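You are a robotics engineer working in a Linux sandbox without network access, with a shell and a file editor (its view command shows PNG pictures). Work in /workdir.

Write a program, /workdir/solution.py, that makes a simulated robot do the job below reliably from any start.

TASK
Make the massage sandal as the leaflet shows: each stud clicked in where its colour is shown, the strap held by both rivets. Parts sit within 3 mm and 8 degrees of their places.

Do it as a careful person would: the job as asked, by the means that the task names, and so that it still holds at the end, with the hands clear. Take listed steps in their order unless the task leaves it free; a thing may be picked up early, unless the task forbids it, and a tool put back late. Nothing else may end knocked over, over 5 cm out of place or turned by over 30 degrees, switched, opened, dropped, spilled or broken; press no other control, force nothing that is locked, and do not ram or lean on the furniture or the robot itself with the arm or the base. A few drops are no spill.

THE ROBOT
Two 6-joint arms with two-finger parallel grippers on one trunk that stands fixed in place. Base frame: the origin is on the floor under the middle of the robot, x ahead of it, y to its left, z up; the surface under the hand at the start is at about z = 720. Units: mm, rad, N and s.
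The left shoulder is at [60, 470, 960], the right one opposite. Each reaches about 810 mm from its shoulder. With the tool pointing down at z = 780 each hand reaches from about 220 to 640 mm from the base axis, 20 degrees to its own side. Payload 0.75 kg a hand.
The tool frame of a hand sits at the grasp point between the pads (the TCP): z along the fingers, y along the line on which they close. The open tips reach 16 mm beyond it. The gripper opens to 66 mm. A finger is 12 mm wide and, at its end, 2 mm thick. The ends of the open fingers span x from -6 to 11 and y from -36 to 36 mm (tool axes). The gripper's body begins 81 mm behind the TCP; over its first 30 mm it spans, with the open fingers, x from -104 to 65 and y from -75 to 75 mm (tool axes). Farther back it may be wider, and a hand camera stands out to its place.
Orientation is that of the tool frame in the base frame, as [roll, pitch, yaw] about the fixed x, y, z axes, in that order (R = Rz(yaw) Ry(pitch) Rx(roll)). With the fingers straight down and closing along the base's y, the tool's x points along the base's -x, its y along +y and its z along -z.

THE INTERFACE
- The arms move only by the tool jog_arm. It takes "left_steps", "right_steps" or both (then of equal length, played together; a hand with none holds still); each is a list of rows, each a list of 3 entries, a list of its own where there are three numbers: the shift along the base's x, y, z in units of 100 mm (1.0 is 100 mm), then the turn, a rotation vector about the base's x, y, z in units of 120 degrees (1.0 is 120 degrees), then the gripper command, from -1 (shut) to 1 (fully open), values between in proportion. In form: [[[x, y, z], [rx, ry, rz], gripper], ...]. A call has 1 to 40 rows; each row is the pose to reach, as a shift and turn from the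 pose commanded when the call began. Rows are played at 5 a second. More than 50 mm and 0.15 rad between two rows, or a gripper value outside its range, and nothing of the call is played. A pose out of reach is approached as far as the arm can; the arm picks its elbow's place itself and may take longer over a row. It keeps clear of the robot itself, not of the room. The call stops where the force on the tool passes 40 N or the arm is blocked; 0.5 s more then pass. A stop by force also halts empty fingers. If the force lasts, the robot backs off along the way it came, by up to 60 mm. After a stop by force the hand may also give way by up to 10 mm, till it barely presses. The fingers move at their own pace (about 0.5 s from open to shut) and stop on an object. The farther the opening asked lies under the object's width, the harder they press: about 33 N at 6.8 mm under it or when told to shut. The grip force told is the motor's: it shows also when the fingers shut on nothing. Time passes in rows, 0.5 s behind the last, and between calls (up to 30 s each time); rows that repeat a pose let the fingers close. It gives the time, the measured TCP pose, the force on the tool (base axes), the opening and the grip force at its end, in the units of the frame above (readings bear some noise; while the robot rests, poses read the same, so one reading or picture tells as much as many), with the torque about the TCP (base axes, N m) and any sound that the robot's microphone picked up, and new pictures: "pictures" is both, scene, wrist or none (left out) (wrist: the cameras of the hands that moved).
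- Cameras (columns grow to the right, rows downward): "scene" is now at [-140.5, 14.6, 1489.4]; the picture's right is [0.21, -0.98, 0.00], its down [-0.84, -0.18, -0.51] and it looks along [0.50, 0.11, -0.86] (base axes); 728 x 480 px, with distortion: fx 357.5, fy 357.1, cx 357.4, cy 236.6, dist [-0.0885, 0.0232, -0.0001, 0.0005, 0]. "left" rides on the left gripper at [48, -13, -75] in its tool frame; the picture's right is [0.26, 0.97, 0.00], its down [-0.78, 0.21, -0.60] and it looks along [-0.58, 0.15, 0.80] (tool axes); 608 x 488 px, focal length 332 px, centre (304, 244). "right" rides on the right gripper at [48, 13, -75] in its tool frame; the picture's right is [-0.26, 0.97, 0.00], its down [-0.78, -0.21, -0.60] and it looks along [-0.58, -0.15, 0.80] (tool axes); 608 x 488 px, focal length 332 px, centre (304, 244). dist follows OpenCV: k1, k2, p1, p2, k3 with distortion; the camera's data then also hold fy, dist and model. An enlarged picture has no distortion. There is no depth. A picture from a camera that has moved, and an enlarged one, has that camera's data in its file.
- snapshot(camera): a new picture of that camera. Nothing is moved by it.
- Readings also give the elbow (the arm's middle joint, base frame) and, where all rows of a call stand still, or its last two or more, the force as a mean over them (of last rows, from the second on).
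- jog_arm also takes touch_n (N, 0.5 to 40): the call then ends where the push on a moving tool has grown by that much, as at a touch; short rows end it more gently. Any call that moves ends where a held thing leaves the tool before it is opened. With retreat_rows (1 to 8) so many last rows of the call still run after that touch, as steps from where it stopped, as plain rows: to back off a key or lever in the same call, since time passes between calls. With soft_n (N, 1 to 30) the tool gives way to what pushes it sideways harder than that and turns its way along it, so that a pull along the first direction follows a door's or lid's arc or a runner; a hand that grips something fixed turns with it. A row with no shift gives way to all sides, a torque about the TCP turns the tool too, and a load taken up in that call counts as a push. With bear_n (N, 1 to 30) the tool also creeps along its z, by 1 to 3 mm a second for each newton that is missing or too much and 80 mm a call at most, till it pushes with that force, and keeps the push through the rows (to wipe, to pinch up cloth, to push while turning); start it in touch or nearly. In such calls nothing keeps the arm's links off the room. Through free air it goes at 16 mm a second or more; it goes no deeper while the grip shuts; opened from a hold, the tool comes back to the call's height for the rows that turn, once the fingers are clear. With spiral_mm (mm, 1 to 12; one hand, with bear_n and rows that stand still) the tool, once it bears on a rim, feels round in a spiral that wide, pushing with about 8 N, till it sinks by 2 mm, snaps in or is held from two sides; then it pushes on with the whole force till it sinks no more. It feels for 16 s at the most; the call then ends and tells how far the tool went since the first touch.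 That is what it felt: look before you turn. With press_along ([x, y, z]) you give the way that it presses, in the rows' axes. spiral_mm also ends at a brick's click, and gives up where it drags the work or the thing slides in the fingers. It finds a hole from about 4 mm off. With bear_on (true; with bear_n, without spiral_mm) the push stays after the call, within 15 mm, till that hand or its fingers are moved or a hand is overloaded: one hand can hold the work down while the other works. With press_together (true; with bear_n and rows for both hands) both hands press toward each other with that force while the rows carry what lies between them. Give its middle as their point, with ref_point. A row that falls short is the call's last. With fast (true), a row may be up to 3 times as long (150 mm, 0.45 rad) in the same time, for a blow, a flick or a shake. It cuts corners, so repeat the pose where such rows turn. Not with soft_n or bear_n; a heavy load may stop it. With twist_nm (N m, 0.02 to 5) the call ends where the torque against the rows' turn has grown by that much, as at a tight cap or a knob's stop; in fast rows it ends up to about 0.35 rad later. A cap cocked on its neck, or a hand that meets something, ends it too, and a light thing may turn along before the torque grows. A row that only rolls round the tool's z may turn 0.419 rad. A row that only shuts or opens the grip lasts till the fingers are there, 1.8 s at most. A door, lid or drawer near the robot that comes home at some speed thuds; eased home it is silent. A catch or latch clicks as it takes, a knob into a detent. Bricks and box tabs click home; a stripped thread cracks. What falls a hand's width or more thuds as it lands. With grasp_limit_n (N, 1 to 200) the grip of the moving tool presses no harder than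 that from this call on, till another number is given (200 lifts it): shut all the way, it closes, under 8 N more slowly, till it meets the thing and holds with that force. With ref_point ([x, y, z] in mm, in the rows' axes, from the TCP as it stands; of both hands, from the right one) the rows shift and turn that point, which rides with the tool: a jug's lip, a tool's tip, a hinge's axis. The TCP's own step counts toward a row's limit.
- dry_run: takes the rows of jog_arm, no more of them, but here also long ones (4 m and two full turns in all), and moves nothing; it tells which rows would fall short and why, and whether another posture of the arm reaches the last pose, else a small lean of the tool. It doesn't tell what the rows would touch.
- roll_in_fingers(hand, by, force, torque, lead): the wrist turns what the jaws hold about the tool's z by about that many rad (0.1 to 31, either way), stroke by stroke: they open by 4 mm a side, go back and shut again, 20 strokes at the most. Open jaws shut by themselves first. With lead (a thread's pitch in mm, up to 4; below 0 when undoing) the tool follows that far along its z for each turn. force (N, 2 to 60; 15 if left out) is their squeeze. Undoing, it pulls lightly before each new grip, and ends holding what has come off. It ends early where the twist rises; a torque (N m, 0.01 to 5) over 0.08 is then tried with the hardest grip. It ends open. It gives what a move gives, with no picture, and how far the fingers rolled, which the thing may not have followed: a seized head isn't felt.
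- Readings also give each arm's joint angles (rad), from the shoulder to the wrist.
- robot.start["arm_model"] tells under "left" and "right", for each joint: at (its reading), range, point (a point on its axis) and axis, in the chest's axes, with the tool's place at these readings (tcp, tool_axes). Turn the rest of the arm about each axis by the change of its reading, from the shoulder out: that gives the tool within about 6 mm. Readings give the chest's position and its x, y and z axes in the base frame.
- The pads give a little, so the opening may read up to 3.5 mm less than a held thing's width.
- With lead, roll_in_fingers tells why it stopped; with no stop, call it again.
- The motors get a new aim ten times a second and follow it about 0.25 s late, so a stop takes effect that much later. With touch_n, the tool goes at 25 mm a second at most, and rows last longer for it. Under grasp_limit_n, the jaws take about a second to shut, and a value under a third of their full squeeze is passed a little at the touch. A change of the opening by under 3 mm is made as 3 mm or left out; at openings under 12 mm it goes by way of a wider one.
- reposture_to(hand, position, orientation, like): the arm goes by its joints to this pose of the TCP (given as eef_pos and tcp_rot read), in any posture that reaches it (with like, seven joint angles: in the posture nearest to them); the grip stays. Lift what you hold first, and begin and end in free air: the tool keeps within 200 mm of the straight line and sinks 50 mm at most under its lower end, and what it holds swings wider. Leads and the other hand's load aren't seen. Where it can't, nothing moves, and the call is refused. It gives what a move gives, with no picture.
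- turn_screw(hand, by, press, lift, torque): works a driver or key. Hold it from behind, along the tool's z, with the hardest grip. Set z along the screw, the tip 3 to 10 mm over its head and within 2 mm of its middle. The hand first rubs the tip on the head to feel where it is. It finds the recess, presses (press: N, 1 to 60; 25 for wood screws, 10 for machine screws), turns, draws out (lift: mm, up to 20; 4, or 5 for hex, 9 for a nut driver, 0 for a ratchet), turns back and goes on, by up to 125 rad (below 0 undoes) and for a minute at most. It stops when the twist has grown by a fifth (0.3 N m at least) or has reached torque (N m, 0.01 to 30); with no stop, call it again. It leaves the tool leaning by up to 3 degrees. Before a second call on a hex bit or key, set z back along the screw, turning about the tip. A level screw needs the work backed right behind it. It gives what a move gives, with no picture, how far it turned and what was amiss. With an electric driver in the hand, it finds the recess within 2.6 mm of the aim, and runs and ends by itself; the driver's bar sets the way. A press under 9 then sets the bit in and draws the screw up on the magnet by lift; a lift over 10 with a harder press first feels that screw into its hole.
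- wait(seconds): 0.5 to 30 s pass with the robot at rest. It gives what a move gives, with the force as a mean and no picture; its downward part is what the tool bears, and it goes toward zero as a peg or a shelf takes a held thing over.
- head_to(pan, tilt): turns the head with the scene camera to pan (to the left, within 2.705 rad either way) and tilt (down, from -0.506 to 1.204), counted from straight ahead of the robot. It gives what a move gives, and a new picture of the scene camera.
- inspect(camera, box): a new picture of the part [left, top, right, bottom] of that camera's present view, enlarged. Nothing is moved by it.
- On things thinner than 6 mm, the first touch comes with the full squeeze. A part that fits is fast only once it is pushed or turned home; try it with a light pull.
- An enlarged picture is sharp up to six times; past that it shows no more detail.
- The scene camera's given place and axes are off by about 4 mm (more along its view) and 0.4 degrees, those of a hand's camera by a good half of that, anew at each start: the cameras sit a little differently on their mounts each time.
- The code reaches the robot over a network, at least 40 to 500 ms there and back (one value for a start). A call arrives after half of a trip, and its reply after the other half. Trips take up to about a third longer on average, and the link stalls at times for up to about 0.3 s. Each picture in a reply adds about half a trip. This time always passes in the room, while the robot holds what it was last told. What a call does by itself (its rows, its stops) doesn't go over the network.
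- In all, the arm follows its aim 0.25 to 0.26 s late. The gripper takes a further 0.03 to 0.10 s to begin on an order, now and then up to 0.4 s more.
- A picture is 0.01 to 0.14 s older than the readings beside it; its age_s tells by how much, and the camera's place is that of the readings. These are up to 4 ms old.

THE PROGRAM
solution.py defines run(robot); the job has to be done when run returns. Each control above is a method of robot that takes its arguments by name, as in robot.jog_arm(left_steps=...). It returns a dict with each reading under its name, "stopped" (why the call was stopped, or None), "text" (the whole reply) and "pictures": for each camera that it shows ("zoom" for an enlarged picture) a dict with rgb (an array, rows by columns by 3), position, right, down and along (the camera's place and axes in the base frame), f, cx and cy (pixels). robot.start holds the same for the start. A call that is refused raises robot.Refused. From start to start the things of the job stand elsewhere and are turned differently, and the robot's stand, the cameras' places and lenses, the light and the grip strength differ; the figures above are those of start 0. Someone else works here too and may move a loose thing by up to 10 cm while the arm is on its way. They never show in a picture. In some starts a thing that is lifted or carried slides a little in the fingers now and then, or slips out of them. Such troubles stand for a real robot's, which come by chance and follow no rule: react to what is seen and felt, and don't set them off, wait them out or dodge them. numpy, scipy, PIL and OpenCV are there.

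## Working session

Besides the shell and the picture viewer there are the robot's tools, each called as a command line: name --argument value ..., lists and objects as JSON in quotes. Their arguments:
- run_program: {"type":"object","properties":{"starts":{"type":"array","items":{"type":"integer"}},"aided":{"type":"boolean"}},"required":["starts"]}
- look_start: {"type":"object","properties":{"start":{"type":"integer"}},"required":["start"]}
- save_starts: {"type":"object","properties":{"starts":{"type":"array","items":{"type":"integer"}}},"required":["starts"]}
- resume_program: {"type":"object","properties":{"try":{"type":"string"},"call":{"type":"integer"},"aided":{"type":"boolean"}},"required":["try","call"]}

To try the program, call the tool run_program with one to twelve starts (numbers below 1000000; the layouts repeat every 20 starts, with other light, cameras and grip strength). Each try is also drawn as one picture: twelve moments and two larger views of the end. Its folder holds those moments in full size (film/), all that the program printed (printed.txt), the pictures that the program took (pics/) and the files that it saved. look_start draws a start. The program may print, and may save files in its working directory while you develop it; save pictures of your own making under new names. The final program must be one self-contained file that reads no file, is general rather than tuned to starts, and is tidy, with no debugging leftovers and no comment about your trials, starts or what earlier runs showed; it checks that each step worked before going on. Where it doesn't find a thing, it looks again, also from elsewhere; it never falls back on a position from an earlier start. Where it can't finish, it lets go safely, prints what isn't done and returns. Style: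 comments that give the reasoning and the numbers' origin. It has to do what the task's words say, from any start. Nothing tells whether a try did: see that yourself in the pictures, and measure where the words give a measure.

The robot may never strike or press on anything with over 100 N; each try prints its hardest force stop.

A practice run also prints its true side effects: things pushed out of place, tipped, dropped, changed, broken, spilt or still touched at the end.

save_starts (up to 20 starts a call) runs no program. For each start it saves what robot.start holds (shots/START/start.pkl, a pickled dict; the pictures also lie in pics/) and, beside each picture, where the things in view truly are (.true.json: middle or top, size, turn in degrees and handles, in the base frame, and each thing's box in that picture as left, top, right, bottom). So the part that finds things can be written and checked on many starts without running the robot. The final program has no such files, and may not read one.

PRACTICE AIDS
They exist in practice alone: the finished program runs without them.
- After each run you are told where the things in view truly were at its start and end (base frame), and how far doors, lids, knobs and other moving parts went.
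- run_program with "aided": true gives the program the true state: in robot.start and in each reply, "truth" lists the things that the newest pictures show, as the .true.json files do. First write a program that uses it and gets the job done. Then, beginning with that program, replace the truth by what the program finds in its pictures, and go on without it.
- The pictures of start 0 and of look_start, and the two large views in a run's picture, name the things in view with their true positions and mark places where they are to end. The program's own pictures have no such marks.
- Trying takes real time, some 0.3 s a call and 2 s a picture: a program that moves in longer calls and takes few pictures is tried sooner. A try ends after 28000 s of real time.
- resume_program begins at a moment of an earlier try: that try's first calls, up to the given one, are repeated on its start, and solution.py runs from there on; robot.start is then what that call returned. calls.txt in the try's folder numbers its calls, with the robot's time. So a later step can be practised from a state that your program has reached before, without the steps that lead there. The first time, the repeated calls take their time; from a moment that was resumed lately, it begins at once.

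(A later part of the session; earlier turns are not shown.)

```bash
cd /workdir && cat src/f_skills.py
```

```text
# ---------------------------------------------------------------- skills
class Hands:
    """What the arms can do with the kit. A skill that does not work raises Failed."""

    def __init__(self, robot):
        self.link = Link(robot)
        self.arms = [Arm(self.link, name) for name in ('left', 'right')]
        self.world = World(self.link)
        self.failures = 0       # since the last step that worked
        self.silent = set()     # holes whose part was pressed on without a click

    def planner(self, *without, doubt=0):
        for arm in self.arms:
            arm.forget_correction()
        return Planner(self.world, self.arms, without, self.failures + doubt)

    # -------------------------------------------------------- getting about
    def park(self, arm):
        """Beside its own shoulder a hand hides nothing from the scene camera or the other hand.

        With a load it waits low over the bench instead, so that nothing can slip to the floor."""
        if not arm.parked:
            place = (400.0, 620 * arm.side, 870) if arm.kind else (230.0, 640 * arm.side, 1000)
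            goal = arm.inverse(np.array(place), lean(0.8 * arm.side, 0))
            arm.follow([goal] if self.world.sole is None else self.planner().route(arm, goal))
            arm.parked = True

    def travel(self, arm, position, axes, planner):
        for other in self.arms:
            if other is not arm:
                self.park(other)
        arm.forget_correction()
        arm.follow(planner.route(arm, arm.joints_for(position, axes)))
        log('    arrived', arm.name, arm.pose()[0] - position, np.degrees(turn_vector(arm.pose()[1] @ axes.T)))  #DEV
        if norm(arm.pose()[0] - position) > 10:
            arm.line(position, axes)

    def retreat(self, arm):
        """After a failure: lets go of what is not to be carried, and rises."""
        if not arm.parked:
            if not arm.kind and arm.opening == 0:
                arm.let_go(4)
            if arm.pose()[0][2] < SOLE + 130:
                arm.rise(45)

    def set_down_here(self, arm):
        """The last resort for a load: at the waiting place the bench is bare."""
        self.park(arm)
        position, axes = arm.pose()
        arm.line(position + UP * (TABLE + 15 - (position + arm.bulk(arm.width) @ axes.T)[:, 2].min()))
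        arm.bear(3, 4)
        arm.let_go(8)
        arm.rise(45)

    # -------------------------------------------------------- looking with a hand
    def blob_of(self, arm, part):
        """The patch in the hand's camera that is nearest to where a part should be."""
        point, width = part.middle, 110
        for _ in range(2):
            view = arm.look_at(point, width)
            blobs = find_blobs(view, part.kind, view.scale(point), arm.fingers())
            if not blobs:
                dump('noblob', view)  #DEV
                width = 170
                continue
            blob = min(blobs, key=lambda b: norm(b.middle - view.project(point)))
            if view.inside(blob.rim, 3).all():
                return blob
            point = view.origin + view.ray(blob.middle) * view.depth(point)
        raise Failed('a %s part is not where it was' % part.kind)

    def examine(self, part):
        """Looks at a part from above to learn what it is and how it rests."""
        world, planner = self.world, self.planner(doubt=part.failures)
        cost, arm, position, axes = planner.viewpoint(part.middle, 100, [a for a in self.arms if not a.kind])
        if cost == np.inf:
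            raise Failed('a %s part is out of reach' % part.kind)
        arm.opening = 40
        self.travel(arm, position, axes, planner)
        blob = self.blob_of(arm, part)
        # Seen from straight above, brass may be as bright as plastic; then size and shape decide.
        fits = [(*blob.identify(kind, resting_axes(), blob.view.depth(part.middle), 20), kind)
                for kind in SHAPES if TINTS[kind] == TINTS[part.kind]]
        flaw, centre, axis, part.kind = min(fits, key=lambda fit: fit[0] + 0.3 * (fit[3] != blob.kind(part.kind)))
        log('    kinds', [(f[3], round(float(f[0]), 2)) for f in fits], blob.kind(part.kind))  #DEV
        dump('examine %s %.2f' % (part.kind, flaw), blob.view, part.shape.at(centre, axis))  #DEV
        if flaw > 2.5:
            raise Failed('what looked like a %s part is none' % part.kind)
        if abs(axis[2]) > 0.95 or abs(axis[2]) < 0.2:
            axis = unit(axis * ((0, 0, 1) if abs(axis[2]) > 0.5 else (1, 1, 0)))
        level = world.level_under(part.middle, blob.on_wood())
        sunk = level > BOARD and axis[2] == -1
        part.rest(axis, level, part.shape.stem * sunk)
        log('examine', part.kind, flaw, part.centre, axis, level, 'seen-off', centre - part.centre, truth(self.link, part.kind, part.centre))  #DEV
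        for k in world.open_holes(part.kind) if sunk else ():
            if norm((world.on_sole(HOLES[k]) - part.centre)[:2]) < 8 and (k in STUDS or world.strap_seated):
                world.parts.remove(part)
                world.filled.add(k)

    def sight_part(self, arm, part, first, touching=False):
        """Corrects the arm's pose by a part, and the part's heading by what is seen.

        Fingertips that touch what it lies on tell its distance better than its size does."""
        shape, centre, axis = part.shape, part.centre, part.axis
        if first:
            blob = self.blob_of(arm, part)
            view, centre = blob.view, blob.align(shape, axis, blob.view.depth(part.middle), 12)
            centre, axis = blob.fit(shape, centre, axis, 4, 0.06)
        else:
            view = arm.look_at(part.middle, 55)
        (centre, axes), shown, good = trace([view], shape.pieces, (centre, axes_along(axis)), centre,
                                            np.r_[np.full(3, 4 if first else 1.5), 0.04, 0.04, 1e-3],
                                            arm.fingers(), (2.5, 1.5, 0.8, 0.4, 0.3))
        dump('part', view, arm.fingers())  #DEV
        log('    part', centre - part.centre, axes[:, 2], shown, good)  #DEV
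        if shown.sum() < 30 and not first:      # the fingers hide it
            return
        if good.sum() < max(0.25 * shown.sum(), 15):
            raise Failed('the %s part does not look as it should' % part.kind)
        seen, true = centre - axes[:, 2] * 4, part.centre - part.axis * 4
        if touching: log('    TOUCH', part.kind, unit(seen - view.origin)[2], seen[2] - (lowest_tip(*arm.pose()) + true[2] - part.level), arm.read('force'))  #DEV
        if touching and unit(seen - view.origin)[2] < -0.6:
            seen = view.on_level(view.project(seen), lowest_tip(*arm.pose()) + true[2] - part.level)
        arm.correct(seen, true)
        if abs(part.axis[2]) < 0.95:
            part.axis = rz(azimuth_of(axes[:, 2]) - azimuth_of(part.axis)) @ part.axis

    def sight_held(self, arm, view=None):
        """Finds how a part sits in the fingers. They centre it, but it may slide and swing."""
        shape, (centre, axes) = SHAPES[arm.kind], arm.held()
        view = view or arm.look_at(centre + axes[:, 2] * 2, 50)
        tool = arm.pose()[1]
        near = arm.fingers([-arm.side])
        fits = []
        for swing in (0, 0.25, -0.25, 0.5, -0.5):
            angle = hold_angle(tool, axes[:, 2]) + swing
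            middle = arm.place_of((arm.load[0] - arm.load[1][:, 2] * 5) * (1, 0, 1))
            start = tool @ ry(angle)
            fits.append(trace([view], shape.pieces, (middle + start[:, 2] * 5, start), middle,
                              (1.5, 0.3, 1.5, 0.025, 0.12, 1e-3), near, (2.5, 1.5, 0.8, 0.4, 0.3)))
            pose, shown, good = max(fits, key=lambda f: f[2].sum())
            if good.sum() > 0.6 * shown.sum():
                break
        # Its size tells its distance only to a millimetre or two, so that stays unless it has moved.
        old, new = centre + axes[:, 2] * shape.stem, pose[0] + pose[1][:, 2] * shape.stem
        kept = view.origin + (new - view.origin) * view.depth(old) / view.depth(new)
        log('    depth free-kept', view.depth(new) - view.depth(old), 'moved', norm(kept - old), angle_between(axes[:, 2], pose[1][:, 2]))  #DEV
        if norm(kept - old) < 1.5 and angle_between(axes[:, 2], pose[1][:, 2]) < 0.12:
            pose = pose[0] + kept - new, pose[1]
        arm.set_held(pose)
        dump('held', view, near)  #DEV
        log('    held', arm.load[0], np.degrees(hold_angle(tool, pose[1][:, 2])), arm.load[1][1, 2], shown, good, len(fits))  #DEV
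        if good.sum() < 0.25 * shown.sum():
            raise Failed('the %s part in the hand does not look as it should' % arm.kind)

    def sight_sole(self, arm, local, first, close=None):
        """Corrects the arm's pose by the holes and studs round a point of the sole."""
        world, point, view = self.world, self.world.on_sole(local), arm.look()
        marks, pieces = world.marks()
        hidden = arm.fingers() + [piece.at(*arm.held()) for piece in pieces_of(arm.kind)]
        pose, spread = world.sole, (1.5, 1.5, 1.5, 0.015, 0.015, 0.015)
        if first:
            spots = find_spots(view, 2 * int(7 * view.scale(point)) + 1, hidden)
            pose, seen = match_spots(view, spots, marks, pose, point, (8, 8, 8, 0.05, 0.05, 0.05))
            log('    spots', len(spots), seen)  #DEV
            if len(seen) < 3:
                dump('nosole', view, dots=spots)  #DEV
                raise Failed('the sole is not where it was')
        pose, shown, good = trace([view] + [close] * bool(close), pieces, pose, pose[0] + pose[1] @ local, spread,
                                  hidden, (2, 1.2, 0.6, 0.4))
        dump('sole', view, hidden[:2])  #DEV
        log('    sole', pose[0] + pose[1] @ local - point, np.degrees(turn_vector(pose[1] @ world.sole[1].T)), shown.sum(), good.sum())  #DEV
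        if good.sum() < max(0.4 * shown.sum(), 25):
            raise Failed('the sole does not look as it should')
        arm.correct(pose[0] + pose[1] @ local, point, world.sole[1] @ pose[1].T)

    def come_over_sole(self, arm, local, position, axes, planner):
        """Goes to hover over a pose of the tool, by way of a place that has a good view of the sole."""
        lookout, above = planner.lookout(arm, position, axes), planner.ground.hover(arm, position, axes, arm.width)
        self.travel(arm, lookout, axes, planner)
        self.sight_sole(arm, local, True)
        if norm(lookout - above) > 10:
            arm.line(np.r_[above[:2], max(above[2], lookout[2])], axes)

    # -------------------------------------------------------- studs and rivets
    def grip(self, part, grasp, planner):
        """Comes down over a part, looking as it goes, and shuts the fingers on it."""
        arm, axes, point, planned = grasp.arm, grasp.axes, grasp.point, part.axis
        # A small head that lies flat slips from under tips that are 2 mm too high, so they feel for the board.
        touching = lowest_tip(part.centre - axes @ point, axes) < part.level + 1

        def aligned():
            return rz(azimuth_of(part.axis) - azimuth_of(planned)) @ axes

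        def miss():
            return norm((part.centre - arm.place_of(point)) @ aligned() * (1, 0.5, 0.8))

        arm.opening = grasp.opening
        self.travel(arm, planner.ground.hover(arm, part.centre - axes @ point, axes, arm.opening), axes, planner)
        self.sight_part(arm, part, True)
        arm.bring(point, part.centre + UP * 14, aligned(), 3, pace=15)
        self.sight_part(arm, part, False)
        for attempt in range(3):
            arm.line(part.centre + UP * 7 - aligned() @ point, aligned(), pace=15)
            for height in (3.5, 0):
                arm.ease(point, part.centre + UP * height)
            if touching:
                arm.bear(2, 1.2)
            self.sight_part(arm, part, False, touching)
            if miss() > 0.9 and not touching:
                arm.ease(point, part.centre)
            log('    grip miss', (part.centre - arm.place_of(point)) @ aligned())  #DEV
            if miss() < 1.4 + 0.8 * attempt:
                break
        else:
            raise Failed('the fingers do not get round a %s part' % part.kind)
        arm.set_held((part.centre, axes_along(part.axis)))
        arm.load[0][1] -= (arm.load[0] - arm.load[1][:, 2] * 4 - point + axes.T @ planned * 4)[1]      # the jaws centre it
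        arm.set_opening(0)
        arm.width = arm.read('grip_width')
        state(arm, 'shut')  #DEV
        # The pads give, so the opening reads up to 3.5 mm less than the part is wide.
        if not -4 < arm.width - grasp.width < 1.5:
            raise Failed('the fingers missed a %s part' % part.kind)

    def pick(self, part, grasp):
        arm = grasp.arm
        try:
            self.grip(part, grasp, self.planner(part))
        finally:
            self.world.parts.remove(part)       # whatever came of it, it may have moved
        arm.kind = part.kind
        arm.rise(45)
        if held_to_set_in(arm):
            self.sight_held(arm)

    def lay(self, arm, position, axes):
        """Lays the part in the hand down on the board."""
        self.travel(arm, position + UP * 45, axes, self.planner())
        arm.bring(np.zeros(3), position + UP * 8, axes, 3, pace=15)
        arm.bear(3, 2.4)
        state(arm, 'laid %.1f' % (arm.pose()[0] - position)[2])  #DEV
        arm.let_go(4)
        arm.rise(45)

    def set_in(self, arm, k, azimuth):
        """Puts the part in the hand into hole k and presses it home."""
        world, shape, planner = self.world, SHAPES[arm.kind], self.planner()
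        mouth, clicks = world.on_sole(world.seat(k)), self.link.clicks

        def tip():
            return arm.load[0] + arm.load[1][:, 2] * shape.stem

        def upright():
            axes = lean(azimuth, hold_angle(np.eye(3), arm.load[1][:, 2]))
            return turn_onto(axes @ arm.load[1][:, 2], -UP) @ axes

        def off():
            return norm((arm.place_of(tip()) - mouth)[:2])

        def depth():
            return mouth[2] - arm.place_of(tip())[2]

        def sight(height):
            close = arm.look_at(mouth + UP * (height / 2 + 5), 50 + height)
            self.sight_held(arm, close)
            self.sight_sole(arm, world.seat(k), False, close)
            # What counts in the end is where this one hole shows.
            hidden = arm.fingers() + [piece.at(*arm.held()) for piece in shape.pieces]
            pose, _, good = trace([close], [world.rim(k)], world.sole, mouth, (0.7, 0.7, 0.3, 1e-4, 1e-4, 1e-4), hidden, (0.8, 0.4))
            if good.sum() > 9:
                arm.correct(pose[0] + pose[1] @ world.seat(k), mouth)
            dump('close', close)  #DEV
            log('    tip', arm.place_of(tip()) - mouth, arm.held()[1][:, 2], 'hole', good, pose[0] - world.sole[0])  #DEV
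            return close

        self.come_over_sole(arm, world.seat(k), mouth - upright() @ tip(), upright(), planner)
        for attempt in range(5):
            arm.bring(tip(), mouth + UP * 13, upright(), 3, pace=15)
            sight(13)
            arm.line(mouth + UP * 7.5 - upright() @ tip(), upright(), pace=8)
            arm.ease(tip(), mouth + UP * 4)
            sight(4)
            for height in (2, 1.5, 1):
                arm.ease(tip(), mouth + UP * height)
                if off() < 0.4:
                    break
            arm.ease(tip(), mouth - UP * 2)
            state(arm, 'stroke %.1f %s' % (depth(), np.round(arm.place_of(tip()) - mouth, 1)[:2]))  #DEV
            arm.bear(3, 1.6)
            state(arm, 'bear %.1f' % depth())  #DEV
            if depth() < 2.5:
                # A tip that rests beside the hole is level with it, which tells how far off along the view it is.
                view, seen = sight(0), arm.place_of(tip())
                slide = view.on_level(view.project(seen), mouth[2]) - seen
                if depth() < 1.2 and norm(slide) < 5:
                    arm.set_held((arm.held()[0] + slide, arm.held()[1]))
                log('    SLIDE', arm.kind, slide @ unit(seen - view.origin), 'off', off(), depth())  #DEV
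                # The tip's chamfer finds the hole from 1.2 mm off. Dragged from farther, a part may swing.
                if off() > 1.2 + 0.7 * attempt:
                    continue
            if depth() < shape.stem - 3:
                arm.feel()
                state(arm, 'felt %.1f %s' % (depth(), np.round(arm.place_of(tip()) - mouth, 1)[:2]))  #DEV
            if depth() > shape.stem - 3 or self.link.clicks > clicks:
                break
            dump('missed', arm.look_at(mouth, 50))  #DEV
        else:
            raise Failed('the %s part does not go into its hole' % arm.kind)
        kind, arm.kind = arm.kind, None         # from here on it stays in the sole
        world.filled.add(k)
        if self.link.clicks == clicks:
            arm.press(26)       # the head slides in the fingers at about 22 N, which reads as 26
        arm.let_go(3)
        arm.rise(45)
        if self.link.clicks > clicks:
            world.clicked.add(k)
        log('SET', kind, k, k in world.clicked, 'attempt', attempt, truth(self.link, kind, mouth))  #DEV

    def press_home(self, k):
        """Presses on the dome of a part that stands in hole k, with the fingers shut."""
        world, planner = self.world, self.planner(k)
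        local = world.seat(k) + UP * (SHAPES[KINDS[k]].height + 1)
        top = world.on_sole(local)
        cost, arm, point, axes = planner.pressing(top)
        if cost == np.inf:
            raise Failed('a %s part cannot be pressed home' % KINDS[k])
        arm.opening = arm.width = 0
        self.come_over_sole(arm, local, top - axes @ point, axes, planner)
        for height in (14, 3):
            arm.bring(point, top + UP * height, axes, height / 4, pace=15)
            self.sight_sole(arm, local, False, arm.look_at(top, 60))
        arm.bring(point, top + UP * 2, axes, 0.8, pace=8)
        clicks = self.link.clicks
        arm.bear(3, 1.2)
        state(arm, 'dome %.1f' % (arm.place_of(point) - top)[2])  #DEV
        # Push fits take up to 25 N; a call stops by itself at 40 N.
        if self.link.clicks == clicks:
            arm.press(36)
        arm.rise(45)
        if self.link.clicks > clicks:
            world.clicked.add(k)
            self.silent.discard(k)
        elif k in self.silent:      # pressed twice with all the force there is, so it may well be home
            world.clicked.add(k)
        else:
            self.silent.add(k)
        log('PRESSED', k, k in world.clicked, k in self.silent, truth(self.link, KINDS[k], top))  #DEV
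        if k not in world.clicked:
            raise Failed('a %s part did not click' % KINDS[k])

    def tow(self, k, grasp, pulls):
        """Draws the sole along by the stud in hole k, and looks after each pull how it has followed."""
        world, arm = self.world, grasp.arm
        self.grip(world.seated_part(k), grasp, self.planner(k))
        heights, level, clicks, blind = world.heights(['sole']), arm.pose()[0][2], self.link.clicks, 0
        for _ in range(8):
            pulls = [pull for pull in pulls if abs(pull) > 4]
            if not pulls:
                break
            pull = pulls[0] * min(1, 70 / abs(pulls[0]))
            arm.line(np.r_[arm.pose()[0][:2] + (pull.real, pull.imag), level - 1], pace=8)
            state(arm, 'pulled %s' % np.round(pulls))  #DEV
            pin, yaw = np.r_[arm.held()[0][:2], SOLE], azimuth_of(world.sole[1][:, 0])
            for step in [complex(*(pin - world.on_sole(HOLES[k]))[:2]) / 4] * 4:
                yaw = trail(yaw, complex(*HOLES[k, :2]), step, np.mean(GYRATION))
            try:
                world.fit_sole(HOLES[k], pin, (yaw, yaw - 0.2, yaw + 0.2), 4, 2)
            except Failed:      # the arm hides the sole; its law has to do, but not twice
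                world.sole, blind = (pin - rz(yaw) @ HOLES[k], rz(yaw)), blind + 1
            log('    towed', np.degrees([yaw, azimuth_of(world.sole[1][:, 0])]), blind)  #DEV
            guess = [pull for pull in [pulls[0] - pull] + pulls[1:] if abs(pull) > 4]
            gain, pulls = plan_tow(world, self.arms, k, grasp, heights, (guess + [0] * 3)[:3])
            if gain < 0.5 or blind > 1:
                break
        if arm.pose()[0][2] > level + 2:        # it has lifted this end of the sole
            arm.bear(2, 1.2)
        arm.let_go(4)
        if self.link.clicks < clicks:
            world.clicked.discard(k)
        arm.rise(45)

    # -------------------------------------------------------- the strap
    def sight_strap(self, arm, pose, first):
        """The strap's pose as the hand's camera sees it."""
        view = arm.look_at(pose[0] + pose[1] @ STRAP_MIDDLE, 190 if first else 140)
        spread = np.array((9, 9, 9, 0.08, 0.08, 0.1) if first else (3, 3, 3, 0.06, 0.04, 0.04))
        # The search settles in the wrong place now and then, so it begins from several poses.
        pivot = pose[0] + pose[1] @ (np.mean(BAND), 0, 25)
        poses = [shifted(pose, pivot, spread * x) for x in np.r_[np.zeros((1, 6)), np.eye(6)[2:4], -np.eye(6)[2:4]] * 0.6]
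        if first:       # the scene camera may have taken front for back
            poses += [shifted(p, pivot, np.array([0, 0, 0, 0, 0, np.pi])) for p in poses]
        seen, score = max((match_stitches(view, p, spread, arm.fingers()) for p in poses), key=lambda m: m[1])
        dump('strap %.0f' % score, view, arm.fingers())  #DEV
        log('    strap', score, seen[0] + seen[1] @ STRAP_MIDDLE - pose[0] - pose[1] @ STRAP_MIDDLE, np.degrees(turn_vector(pose[1].T @ seen[1])))  #DEV
        if score < 5:
            raise Failed('the strap is not where it was')
        return seen

    def pick_strap(self, arm, load):
        world, planner = self.world, self.planner('strap')
        arm.opening = FULL_OPENING
        position, axes = tool_for(world.strap, load)
        self.travel(arm, position + UP * 50, axes, planner)
        for height in (18, 0, None):
            seen = self.sight_strap(arm, world.strap, height == 18)
            middle = world.strap[0] + world.strap[1] @ STRAP_MIDDLE
            arm.correct(seen[0] + seen[1] @ STRAP_MIDDLE, middle)
            flipped = seen[1][:, 0] @ world.strap[1][:, 0] < 0
            world.strap = middle - seen[1] @ STRAP_MIDDLE, seen[1]
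            if flipped:
                raise Failed('the strap stands the other way round')
            position, axes = tool_for(world.strap, load)
            if height is not None:
                arm.bring(np.zeros(3), position + UP * height, axes, 4 if height else 2, pace=15)
        arm.set_held(world.strap)
        arm.set_opening(0)
        arm.width = arm.read('grip_width')
        state(arm, 'shut')  #DEV
        if not -5 < arm.width - np.ptp(BAND) < 3:
            raise Failed('the fingers missed the strap')
        arm.kind = 'strap'
        arm.rise(25)
        arm.set_held(self.sight_strap(arm, arm.held(), False))
        log('    load', arm.load[0] - load[0], np.degrees(turn_vector(load[1].T @ arm.load[1])))  #DEV

    def put_strap(self, arm, pose):
        """Stands the strap on the table."""
        position, axes = tool_for(pose, arm.load)
        self.travel(arm, position + UP * 40, axes, self.planner('strap'))
        arm.bring(np.zeros(3), position + UP * 6, axes, 3, pace=15)
        arm.bear(3, 2)
        state(arm, 'stood')  #DEV
        self.world.strap = arm.held()
        arm.let_go(8)
        arm.rise(45)

    def seat_strap(self, arm):
        """Sets the strap's four pegs into their holes."""
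        world, planner = self.world, self.planner('strap')
        middle = HOLES[PEGS].mean(0)

        def tips():
            position, axes = arm.held()
            return position + (HOLES[PEGS] - UP * PEG) @ axes.T - world.on_sole(HOLES[PEGS])

        def goal(height):
            """The middle between the pegs in the tool frame, its place at this height, and the tool's axes."""
            return (arm.load[0] + arm.load[1] @ (middle - UP * PEG), world.on_sole(middle) + UP * height,
                    tool_for(world.sole, arm.load)[1])

        def sight():
            arm.set_held(self.sight_strap(arm, arm.held(), False))
            self.sight_sole(arm, middle, False)
            log('    tips', tips())  #DEV

        self.come_over_sole(arm, middle, *tool_for(world.sole, arm.load), planner)
        for _ in range(4):
            arm.bring(*goal(15), 3, pace=10)
            sight()
            arm.bring(*goal(9), 4, pace=10)
            arm.ease(*goal(5))
            sight()
            for height in (3, 2.3, 1.6):
                arm.ease(*goal(height))
                if norm(tips()[:, :2]).max() < 0.7:
                    break
            arm.ease(*goal(-2))
            state(arm, 'stroke %s' % np.round(tips()[:, 2], 1))  #DEV
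            arm.bear(4, 1.6)
            state(arm, 'bear %s' % np.round(tips()[:, 2], 1))  #DEV
            if tips()[:, 2].mean() > -3:
                arm.feel()
                state(arm, 'felt %s' % np.round(tips()[:, 2], 1))  #DEV
            sight()
            if tips()[:, 2].max() < -2.5:
                break
        else:
            raise Failed('the pegs of the strap do not go into their holes')
        arm.kind = None
        arm.press(18)
        arm.let_go(8)
        world.strap = world.sole
        arm.rise(50)
```

run_program --starts '[22,23,25,27]' --aided true

```text
start 22: the program ran to its end; ended at 635 s after 325 calls; force stops 0; side effects: none; picture: runs/029_start22/film.png
truly, at the start (base frame, mm): wooden sandal sole middle [471.0, 10.0, 742.0], turned -91.0 degrees; black sandal strap middle [308.0, 48.0, 763.0], turned -58.0 degrees; large red massage stud middle [397.0, 186.0, 741.0], turned -123.0 degrees; medium yellow massage stud middle [336.0, 274.0, 738.0], turned -139.0 degrees; small blue massage stud middle [415.0, -199.0, 746.0], turned -91.0 degrees; large red massage stud middle [508.0, -199.0, 741.0], turned 17.0 degrees; medium yellow massage stud middle [472.0, 220.0, 746.0], turned -91.0 degrees; small blue massage stud middle [322.0, 181.0, 736.0], turned 172.0 degrees; medium yellow massage stud middle [563.0, -219.0, 730.0], turned 25.0 degrees; large red massage stud middle [538.0, 252.0, 741.0], turned -135.0 degrees; medium yellow massage stud middle [404.0, -288.0, 738.0], turned -125.0 degrees; small blue massage stud middle [434.0, 317.0, 736.0], turned -63.0 degrees; brass rivet middle [365.0, -198.0, 743.0], turned -91.0 degrees; brass rivet middle [334.0, -216.0, 736.0], turned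 134.0 degrees; grey work board middle [409.0, 11.0, 732.0], turned -91.0 degrees
truly, at the end (base frame, mm): wooden sandal sole middle [434.0, -36.0, 742.0], turned -80.0 degrees; black sandal strap middle [436.0, -60.0, 780.0], turned -80.0 degrees; large red massage stud middle [397.0, 186.0, 741.0], turned -123.0 degrees; medium yellow massage stud middle [334.0, 276.0, 738.0], turned 127.0 degrees; small blue massage stud middle [415.0, -199.0, 746.0], turned -91.0 degrees; large red massage stud middle [508.0, -199.0, 741.0], turned 17.0 degrees; medium yellow massage stud middle [439.0, 44.0, 756.0], turned -174.0 degrees; small blue massage stud middle [322.0, 179.0, 737.0], turned -99.0 degrees; medium yellow massage stud middle [563.0, -219.0, 730.0], turned 25.0 degrees; large red massage stud middle [538.0, 252.0, 741.0], turned -135.0 degrees; medium yellow massage stud middle [404.0, -288.0, 738.0], turned -76.0 degrees; small blue massage stud middle [435.0, 317.0, 737.0], turned 12.0 degrees; brass rivet middle [393.0, -38.0, 756.0], turned 103.0 degrees; brass rivet middle [470.0, -25.0, 756.0], turned 132.0 degrees
Did not work: it slipped out of the right hand
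Not done: the red part at [-112.    2.] of the sole is not in; the blue part at [-80. -17.] of the sole is not in; the red part at [-45.  18.] of the sole is not in; the yellow part at [-43. -19.] of the sole is not in; the blue part at [-4. -1.] of the sole is not in; the yellow part at [35.  0.] of the sole is not in; the red part at [81. 26.] of the sole is not in; the yellow part at [ 79. -16.] of the sole is not in; the blue part at [112.   8.] of the sole is not in

start 23: the program ran to its end; ended at 555 s after 332 calls; force stops 0; side effects: none; picture: runs/029_start23/film.png
truly, at the start (base frame, mm): wooden sandal sole middle [539.0, -217.0, 742.0], turned -59.0 degrees; black sandal strap middle [311.0, -166.0, 763.0], turned 83.0 degrees; large red massage stud middle [395.0, -26.0, 741.0], turned 108.0 degrees; medium yellow massage stud middle [329.0, 35.0, 738.0], turned -56.0 degrees; small blue massage stud middle [420.0, -410.0, 746.0], turned -90.0 degrees; large red massage stud middle [470.0, -410.0, 747.0], turned -90.0 degrees; medium yellow massage stud middle [470.0, 10.0, 746.0], turned -90.0 degrees; small blue massage stud middle [297.0, -29.0, 736.0], turned 19.0 degrees; medium yellow massage stud middle [509.0, -469.0, 738.0], turned 0.0 degrees; large red massage stud middle [437.0, 189.0, 730.0], turned 61.0 degrees; medium yellow massage stud middle [420.0, -460.0, 746.0], turned -90.0 degrees; small blue massage stud middle [392.0, 107.0, 736.0], turned -88.0 degrees; brass rivet middle [311.0, -443.0, 736.0], turned -60.0 degrees; brass rivet middle [315.0, -477.0, 736.0], turned 53.0 degrees; grey work board middle [410.0, -200.0, 732.0], turned -90.0 degrees; cream brush cup middle [610.0, -570.0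, 768.0], turned -90.0 degrees
truly, at the end (base frame, mm): wooden sandal sole middle [354.0, -201.0, 742.0], turned -58.0 degrees; black sandal strap middle [366.0, -223.0, 780.0], turned -58.0 degrees; large red massage stud middle [395.0, -26.0, 741.0], turned 108.0 degrees; medium yellow massage stud middle [329.0, 35.0, 738.0], turned -56.0 degrees; small blue massage stud middle [350.0, -201.0, 755.0], turned -122.0 degrees; large red massage stud middle [470.0, -410.0, 747.0], turned -90.0 degrees; medium yellow massage stud middle [470.0, 10.0, 746.0], turned -90.0 degrees; small blue massage stud middle [297.0, -28.0, 737.0], turned 19.0 degrees; medium yellow massage stud middle [509.0, -469.0, 738.0], turned 0.0 degrees; large red massage stud middle [437.0, 189.0, 730.0], turned 61.0 degrees; medium yellow massage stud middle [420.0, -460.0, 746.0], turned -90.0 degrees; small blue massage stud middle [392.0, 107.0, 736.0], turned -88.0 degrees; brass rivet middle [383.0, -178.0, 756.0], turned 150.0 degrees; brass rivet middle [317.0, -219.0, 756.0], turned 155.0 degrees
Did not work: the brass part does not look as it should
Not done: the red part at [-112.    2.] of the sole is not in; the yellow part at [-80.  20.] of the sole is not in; the blue part at [-80. -17.] of the sole is not in; the red part at [-45.  18.] of the sole is not in; the yellow part at [-43. -19.] of the sole is not in; the yellow part at [35.  0.] of the sole is not in; the red part at [81. 26.] of the sole is not in; the yellow part at [ 79. -16.] of the sole is not in; the blue part at [112.   8.] of the sole is not in

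start 25: the program ran to its end; ended at 509 s after 324 calls; force stops 0; side effects: none; picture: runs/029_start25/film.png
truly, at the start (base frame, mm): wooden sandal sole middle [596.0, -133.0, 742.0], turned 70.0 degrees; black sandal strap middle [392.0, -39.0, 763.0], turned -19.0 degrees; large red massage stud middle [472.0, 100.0, 747.0], turned -91.0 degrees; medium yellow massage stud middle [362.0, 169.0, 738.0], turned -58.0 degrees; small blue massage stud middle [468.0, -320.0, 746.0], turned -91.0 degrees; large red massage stud middle [588.0, -321.0, 740.0], turned 89.0 degrees; medium yellow massage stud middle [528.0, 66.0, 738.0], turned 10.0 degrees; small blue massage stud middle [359.0, 132.0, 736.0], turned -90.0 degrees; medium yellow massage stud middle [507.0, -397.0, 737.0], turned -20.0 degrees; large red massage stud middle [549.0, 193.0, 741.0], turned 79.0 degrees; medium yellow massage stud middle [454.0, -409.0, 738.0], turned -19.0 degrees; small blue massage stud middle [478.0, 197.0, 736.0], turned 51.0 degrees; brass rivet middle [357.0, -322.0, 736.0], turned -74.0 degrees; brass rivet middle [363.0, -390.0, 736.0], turned -69.0 degrees; grey work board middle [460.0, -110.0, 732.0], turned -91.0 degrees
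truly, at the end (base frame, mm): wooden sandal sole middle [435.0, -175.0, 742.0], turned 30.0 degrees; black sandal strap middle [457.0, -165.0, 780.0], turned 30.0 degrees; large red massage stud middle [472.0, 100.0, 747.0], turned -91.0 degrees; medium yellow massage stud middle [362.0, 169.0, 738.0], turned -58.0 degrees; small blue massage stud middle [377.0, -231.0, 755.0], turned -123.0 degrees; large red massage stud middle [588.0, -321.0, 740.0], turned 89.0 degrees; medium yellow massage stud middle [528.0, 66.0, 738.0], turned 10.0 degrees; small blue massage stud middle [360.0, 132.0, 737.0], turned -90.0 degrees; medium yellow massage stud middle [507.0, -397.0, 737.0], turned -20.0 degrees; large red massage stud middle [549.0, 193.0, 741.0], turned 79.0 degrees; medium yellow massage stud middle [454.0, -409.0, 738.0], turned -19.0 degrees; small blue massage stud middle [478.0, 197.0, 737.0], turned 51.0 degrees; brass rivet middle [413.0, -145.0, 756.0], turned 164.0 degrees; brass rivet middle [452.0, -213.0, 756.0], turned -135.0 degrees
Not done: the red part at [-112.    2.] of the sole is not in; the yellow part at [-80.  20.] of the sole is not in; the red part at [-45.  18.] of the sole is not in; the yellow part at [-43. -19.] of the sole is not in; the blue part at [-4. -1.] of the sole is not in; the yellow part at [35.  0.] of the sole is not in; the red part at [81. 26.] of the sole is not in; the yellow part at [ 79. -16.] of the sole is not in; the blue part at [112.   8.] of the sole is not in

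start 27: the program ran to its end; ended at 879 s after 509 calls; force stops 0; side effects: none; picture: runs/029_start27/film.png
truly, at the start (base frame, mm): wooden sandal sole middle [541.0, -145.0, 742.0], turned -131.0 degrees; black sandal strap middle [321.0, -125.0, 763.0], turned -143.0 degrees; large red massage stud middle [417.0, 39.0, 740.0], turned 0.0 degrees; medium yellow massage stud middle [340.0, 168.0, 738.0], turned -114.0 degrees; small blue massage stud middle [420.0, -310.0, 746.0], turned -90.0 degrees; large red massage stud middle [517.0, -311.0, 741.0], turned 73.0 degrees; medium yellow massage stud middle [513.0, 135.0, 738.0], turned -65.0 degrees; small blue massage stud middle [377.0, 20.0, 736.0], turned -60.0 degrees; medium yellow massage stud middle [464.0, -396.0, 738.0], turned -86.0 degrees; large red massage stud middle [519.0, 182.0, 741.0], turned -91.0 degrees; medium yellow massage stud middle [420.0, -360.0, 746.0], turned -90.0 degrees; small blue massage stud middle [420.0, 160.0, 746.0], turned -90.0 degrees; brass rivet middle [311.0, -326.0, 736.0], turned -56.0 degrees; brass rivet middle [391.0, -399.0, 736.0], turned -8.0 degrees; grey work board middle [410.0, -100.0, 732.0], turned -90.0 degrees
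truly, at the end (base frame, mm): wooden sandal sole middle [443.0, -117.0, 742.0], turned -105.0 degrees; black sandal strap middle [434.0, -140.0, 780.0], turned -105.0 degrees; large red massage stud middle [417.0, 39.0, 740.0], turned 0.0 degrees; medium yellow massage stud middle [341.0, 168.0, 738.0], turned -114.0 degrees; small blue massage stud middle [441.0, -114.0, 755.0], turned 167.0 degrees; large red massage stud middle [517.0, -311.0, 741.0], turned 73.0 degrees; medium yellow massage stud middle [513.0, 135.0, 738.0], turned -65.0 degrees; small blue massage stud middle [377.0, 20.0, 737.0], turned -60.0 degrees; medium yellow massage stud middle [464.0, -396.0, 738.0], turned -86.0 degrees; large red massage stud middle [519.0, 182.0, 741.0], turned -91.0 degrees; medium yellow massage stud middle [420.0, -360.0, 746.0], turned -90.0 degrees; small blue massage stud middle [420.0, 160.0, 746.0], turned -90.0 degrees; brass rivet middle [405.0, -102.0, 756.0], turned 73.0 degrees; brass rivet middle [312.0, 131.0, 736.0], turned 148.0 degrees
Not done: the red part at [-112.    2.] of the sole is not in; the yellow part at [-80.  20.] of the sole is not in; the blue part at [-80. -17.] of the sole is not in; the red part at [-45.  18.] of the sole is not in; the yellow part at [-43. -19.] of the sole is not in; the yellow part at [35.  0.] of the sole is not in; the red part at [81. 26.] of the sole is not in; the yellow part at [ 79. -16.] of the sole is not in; the blue part at [112.   8.] of the sole is not in; the brass part at [-6. 39.] of the sole is not in
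```

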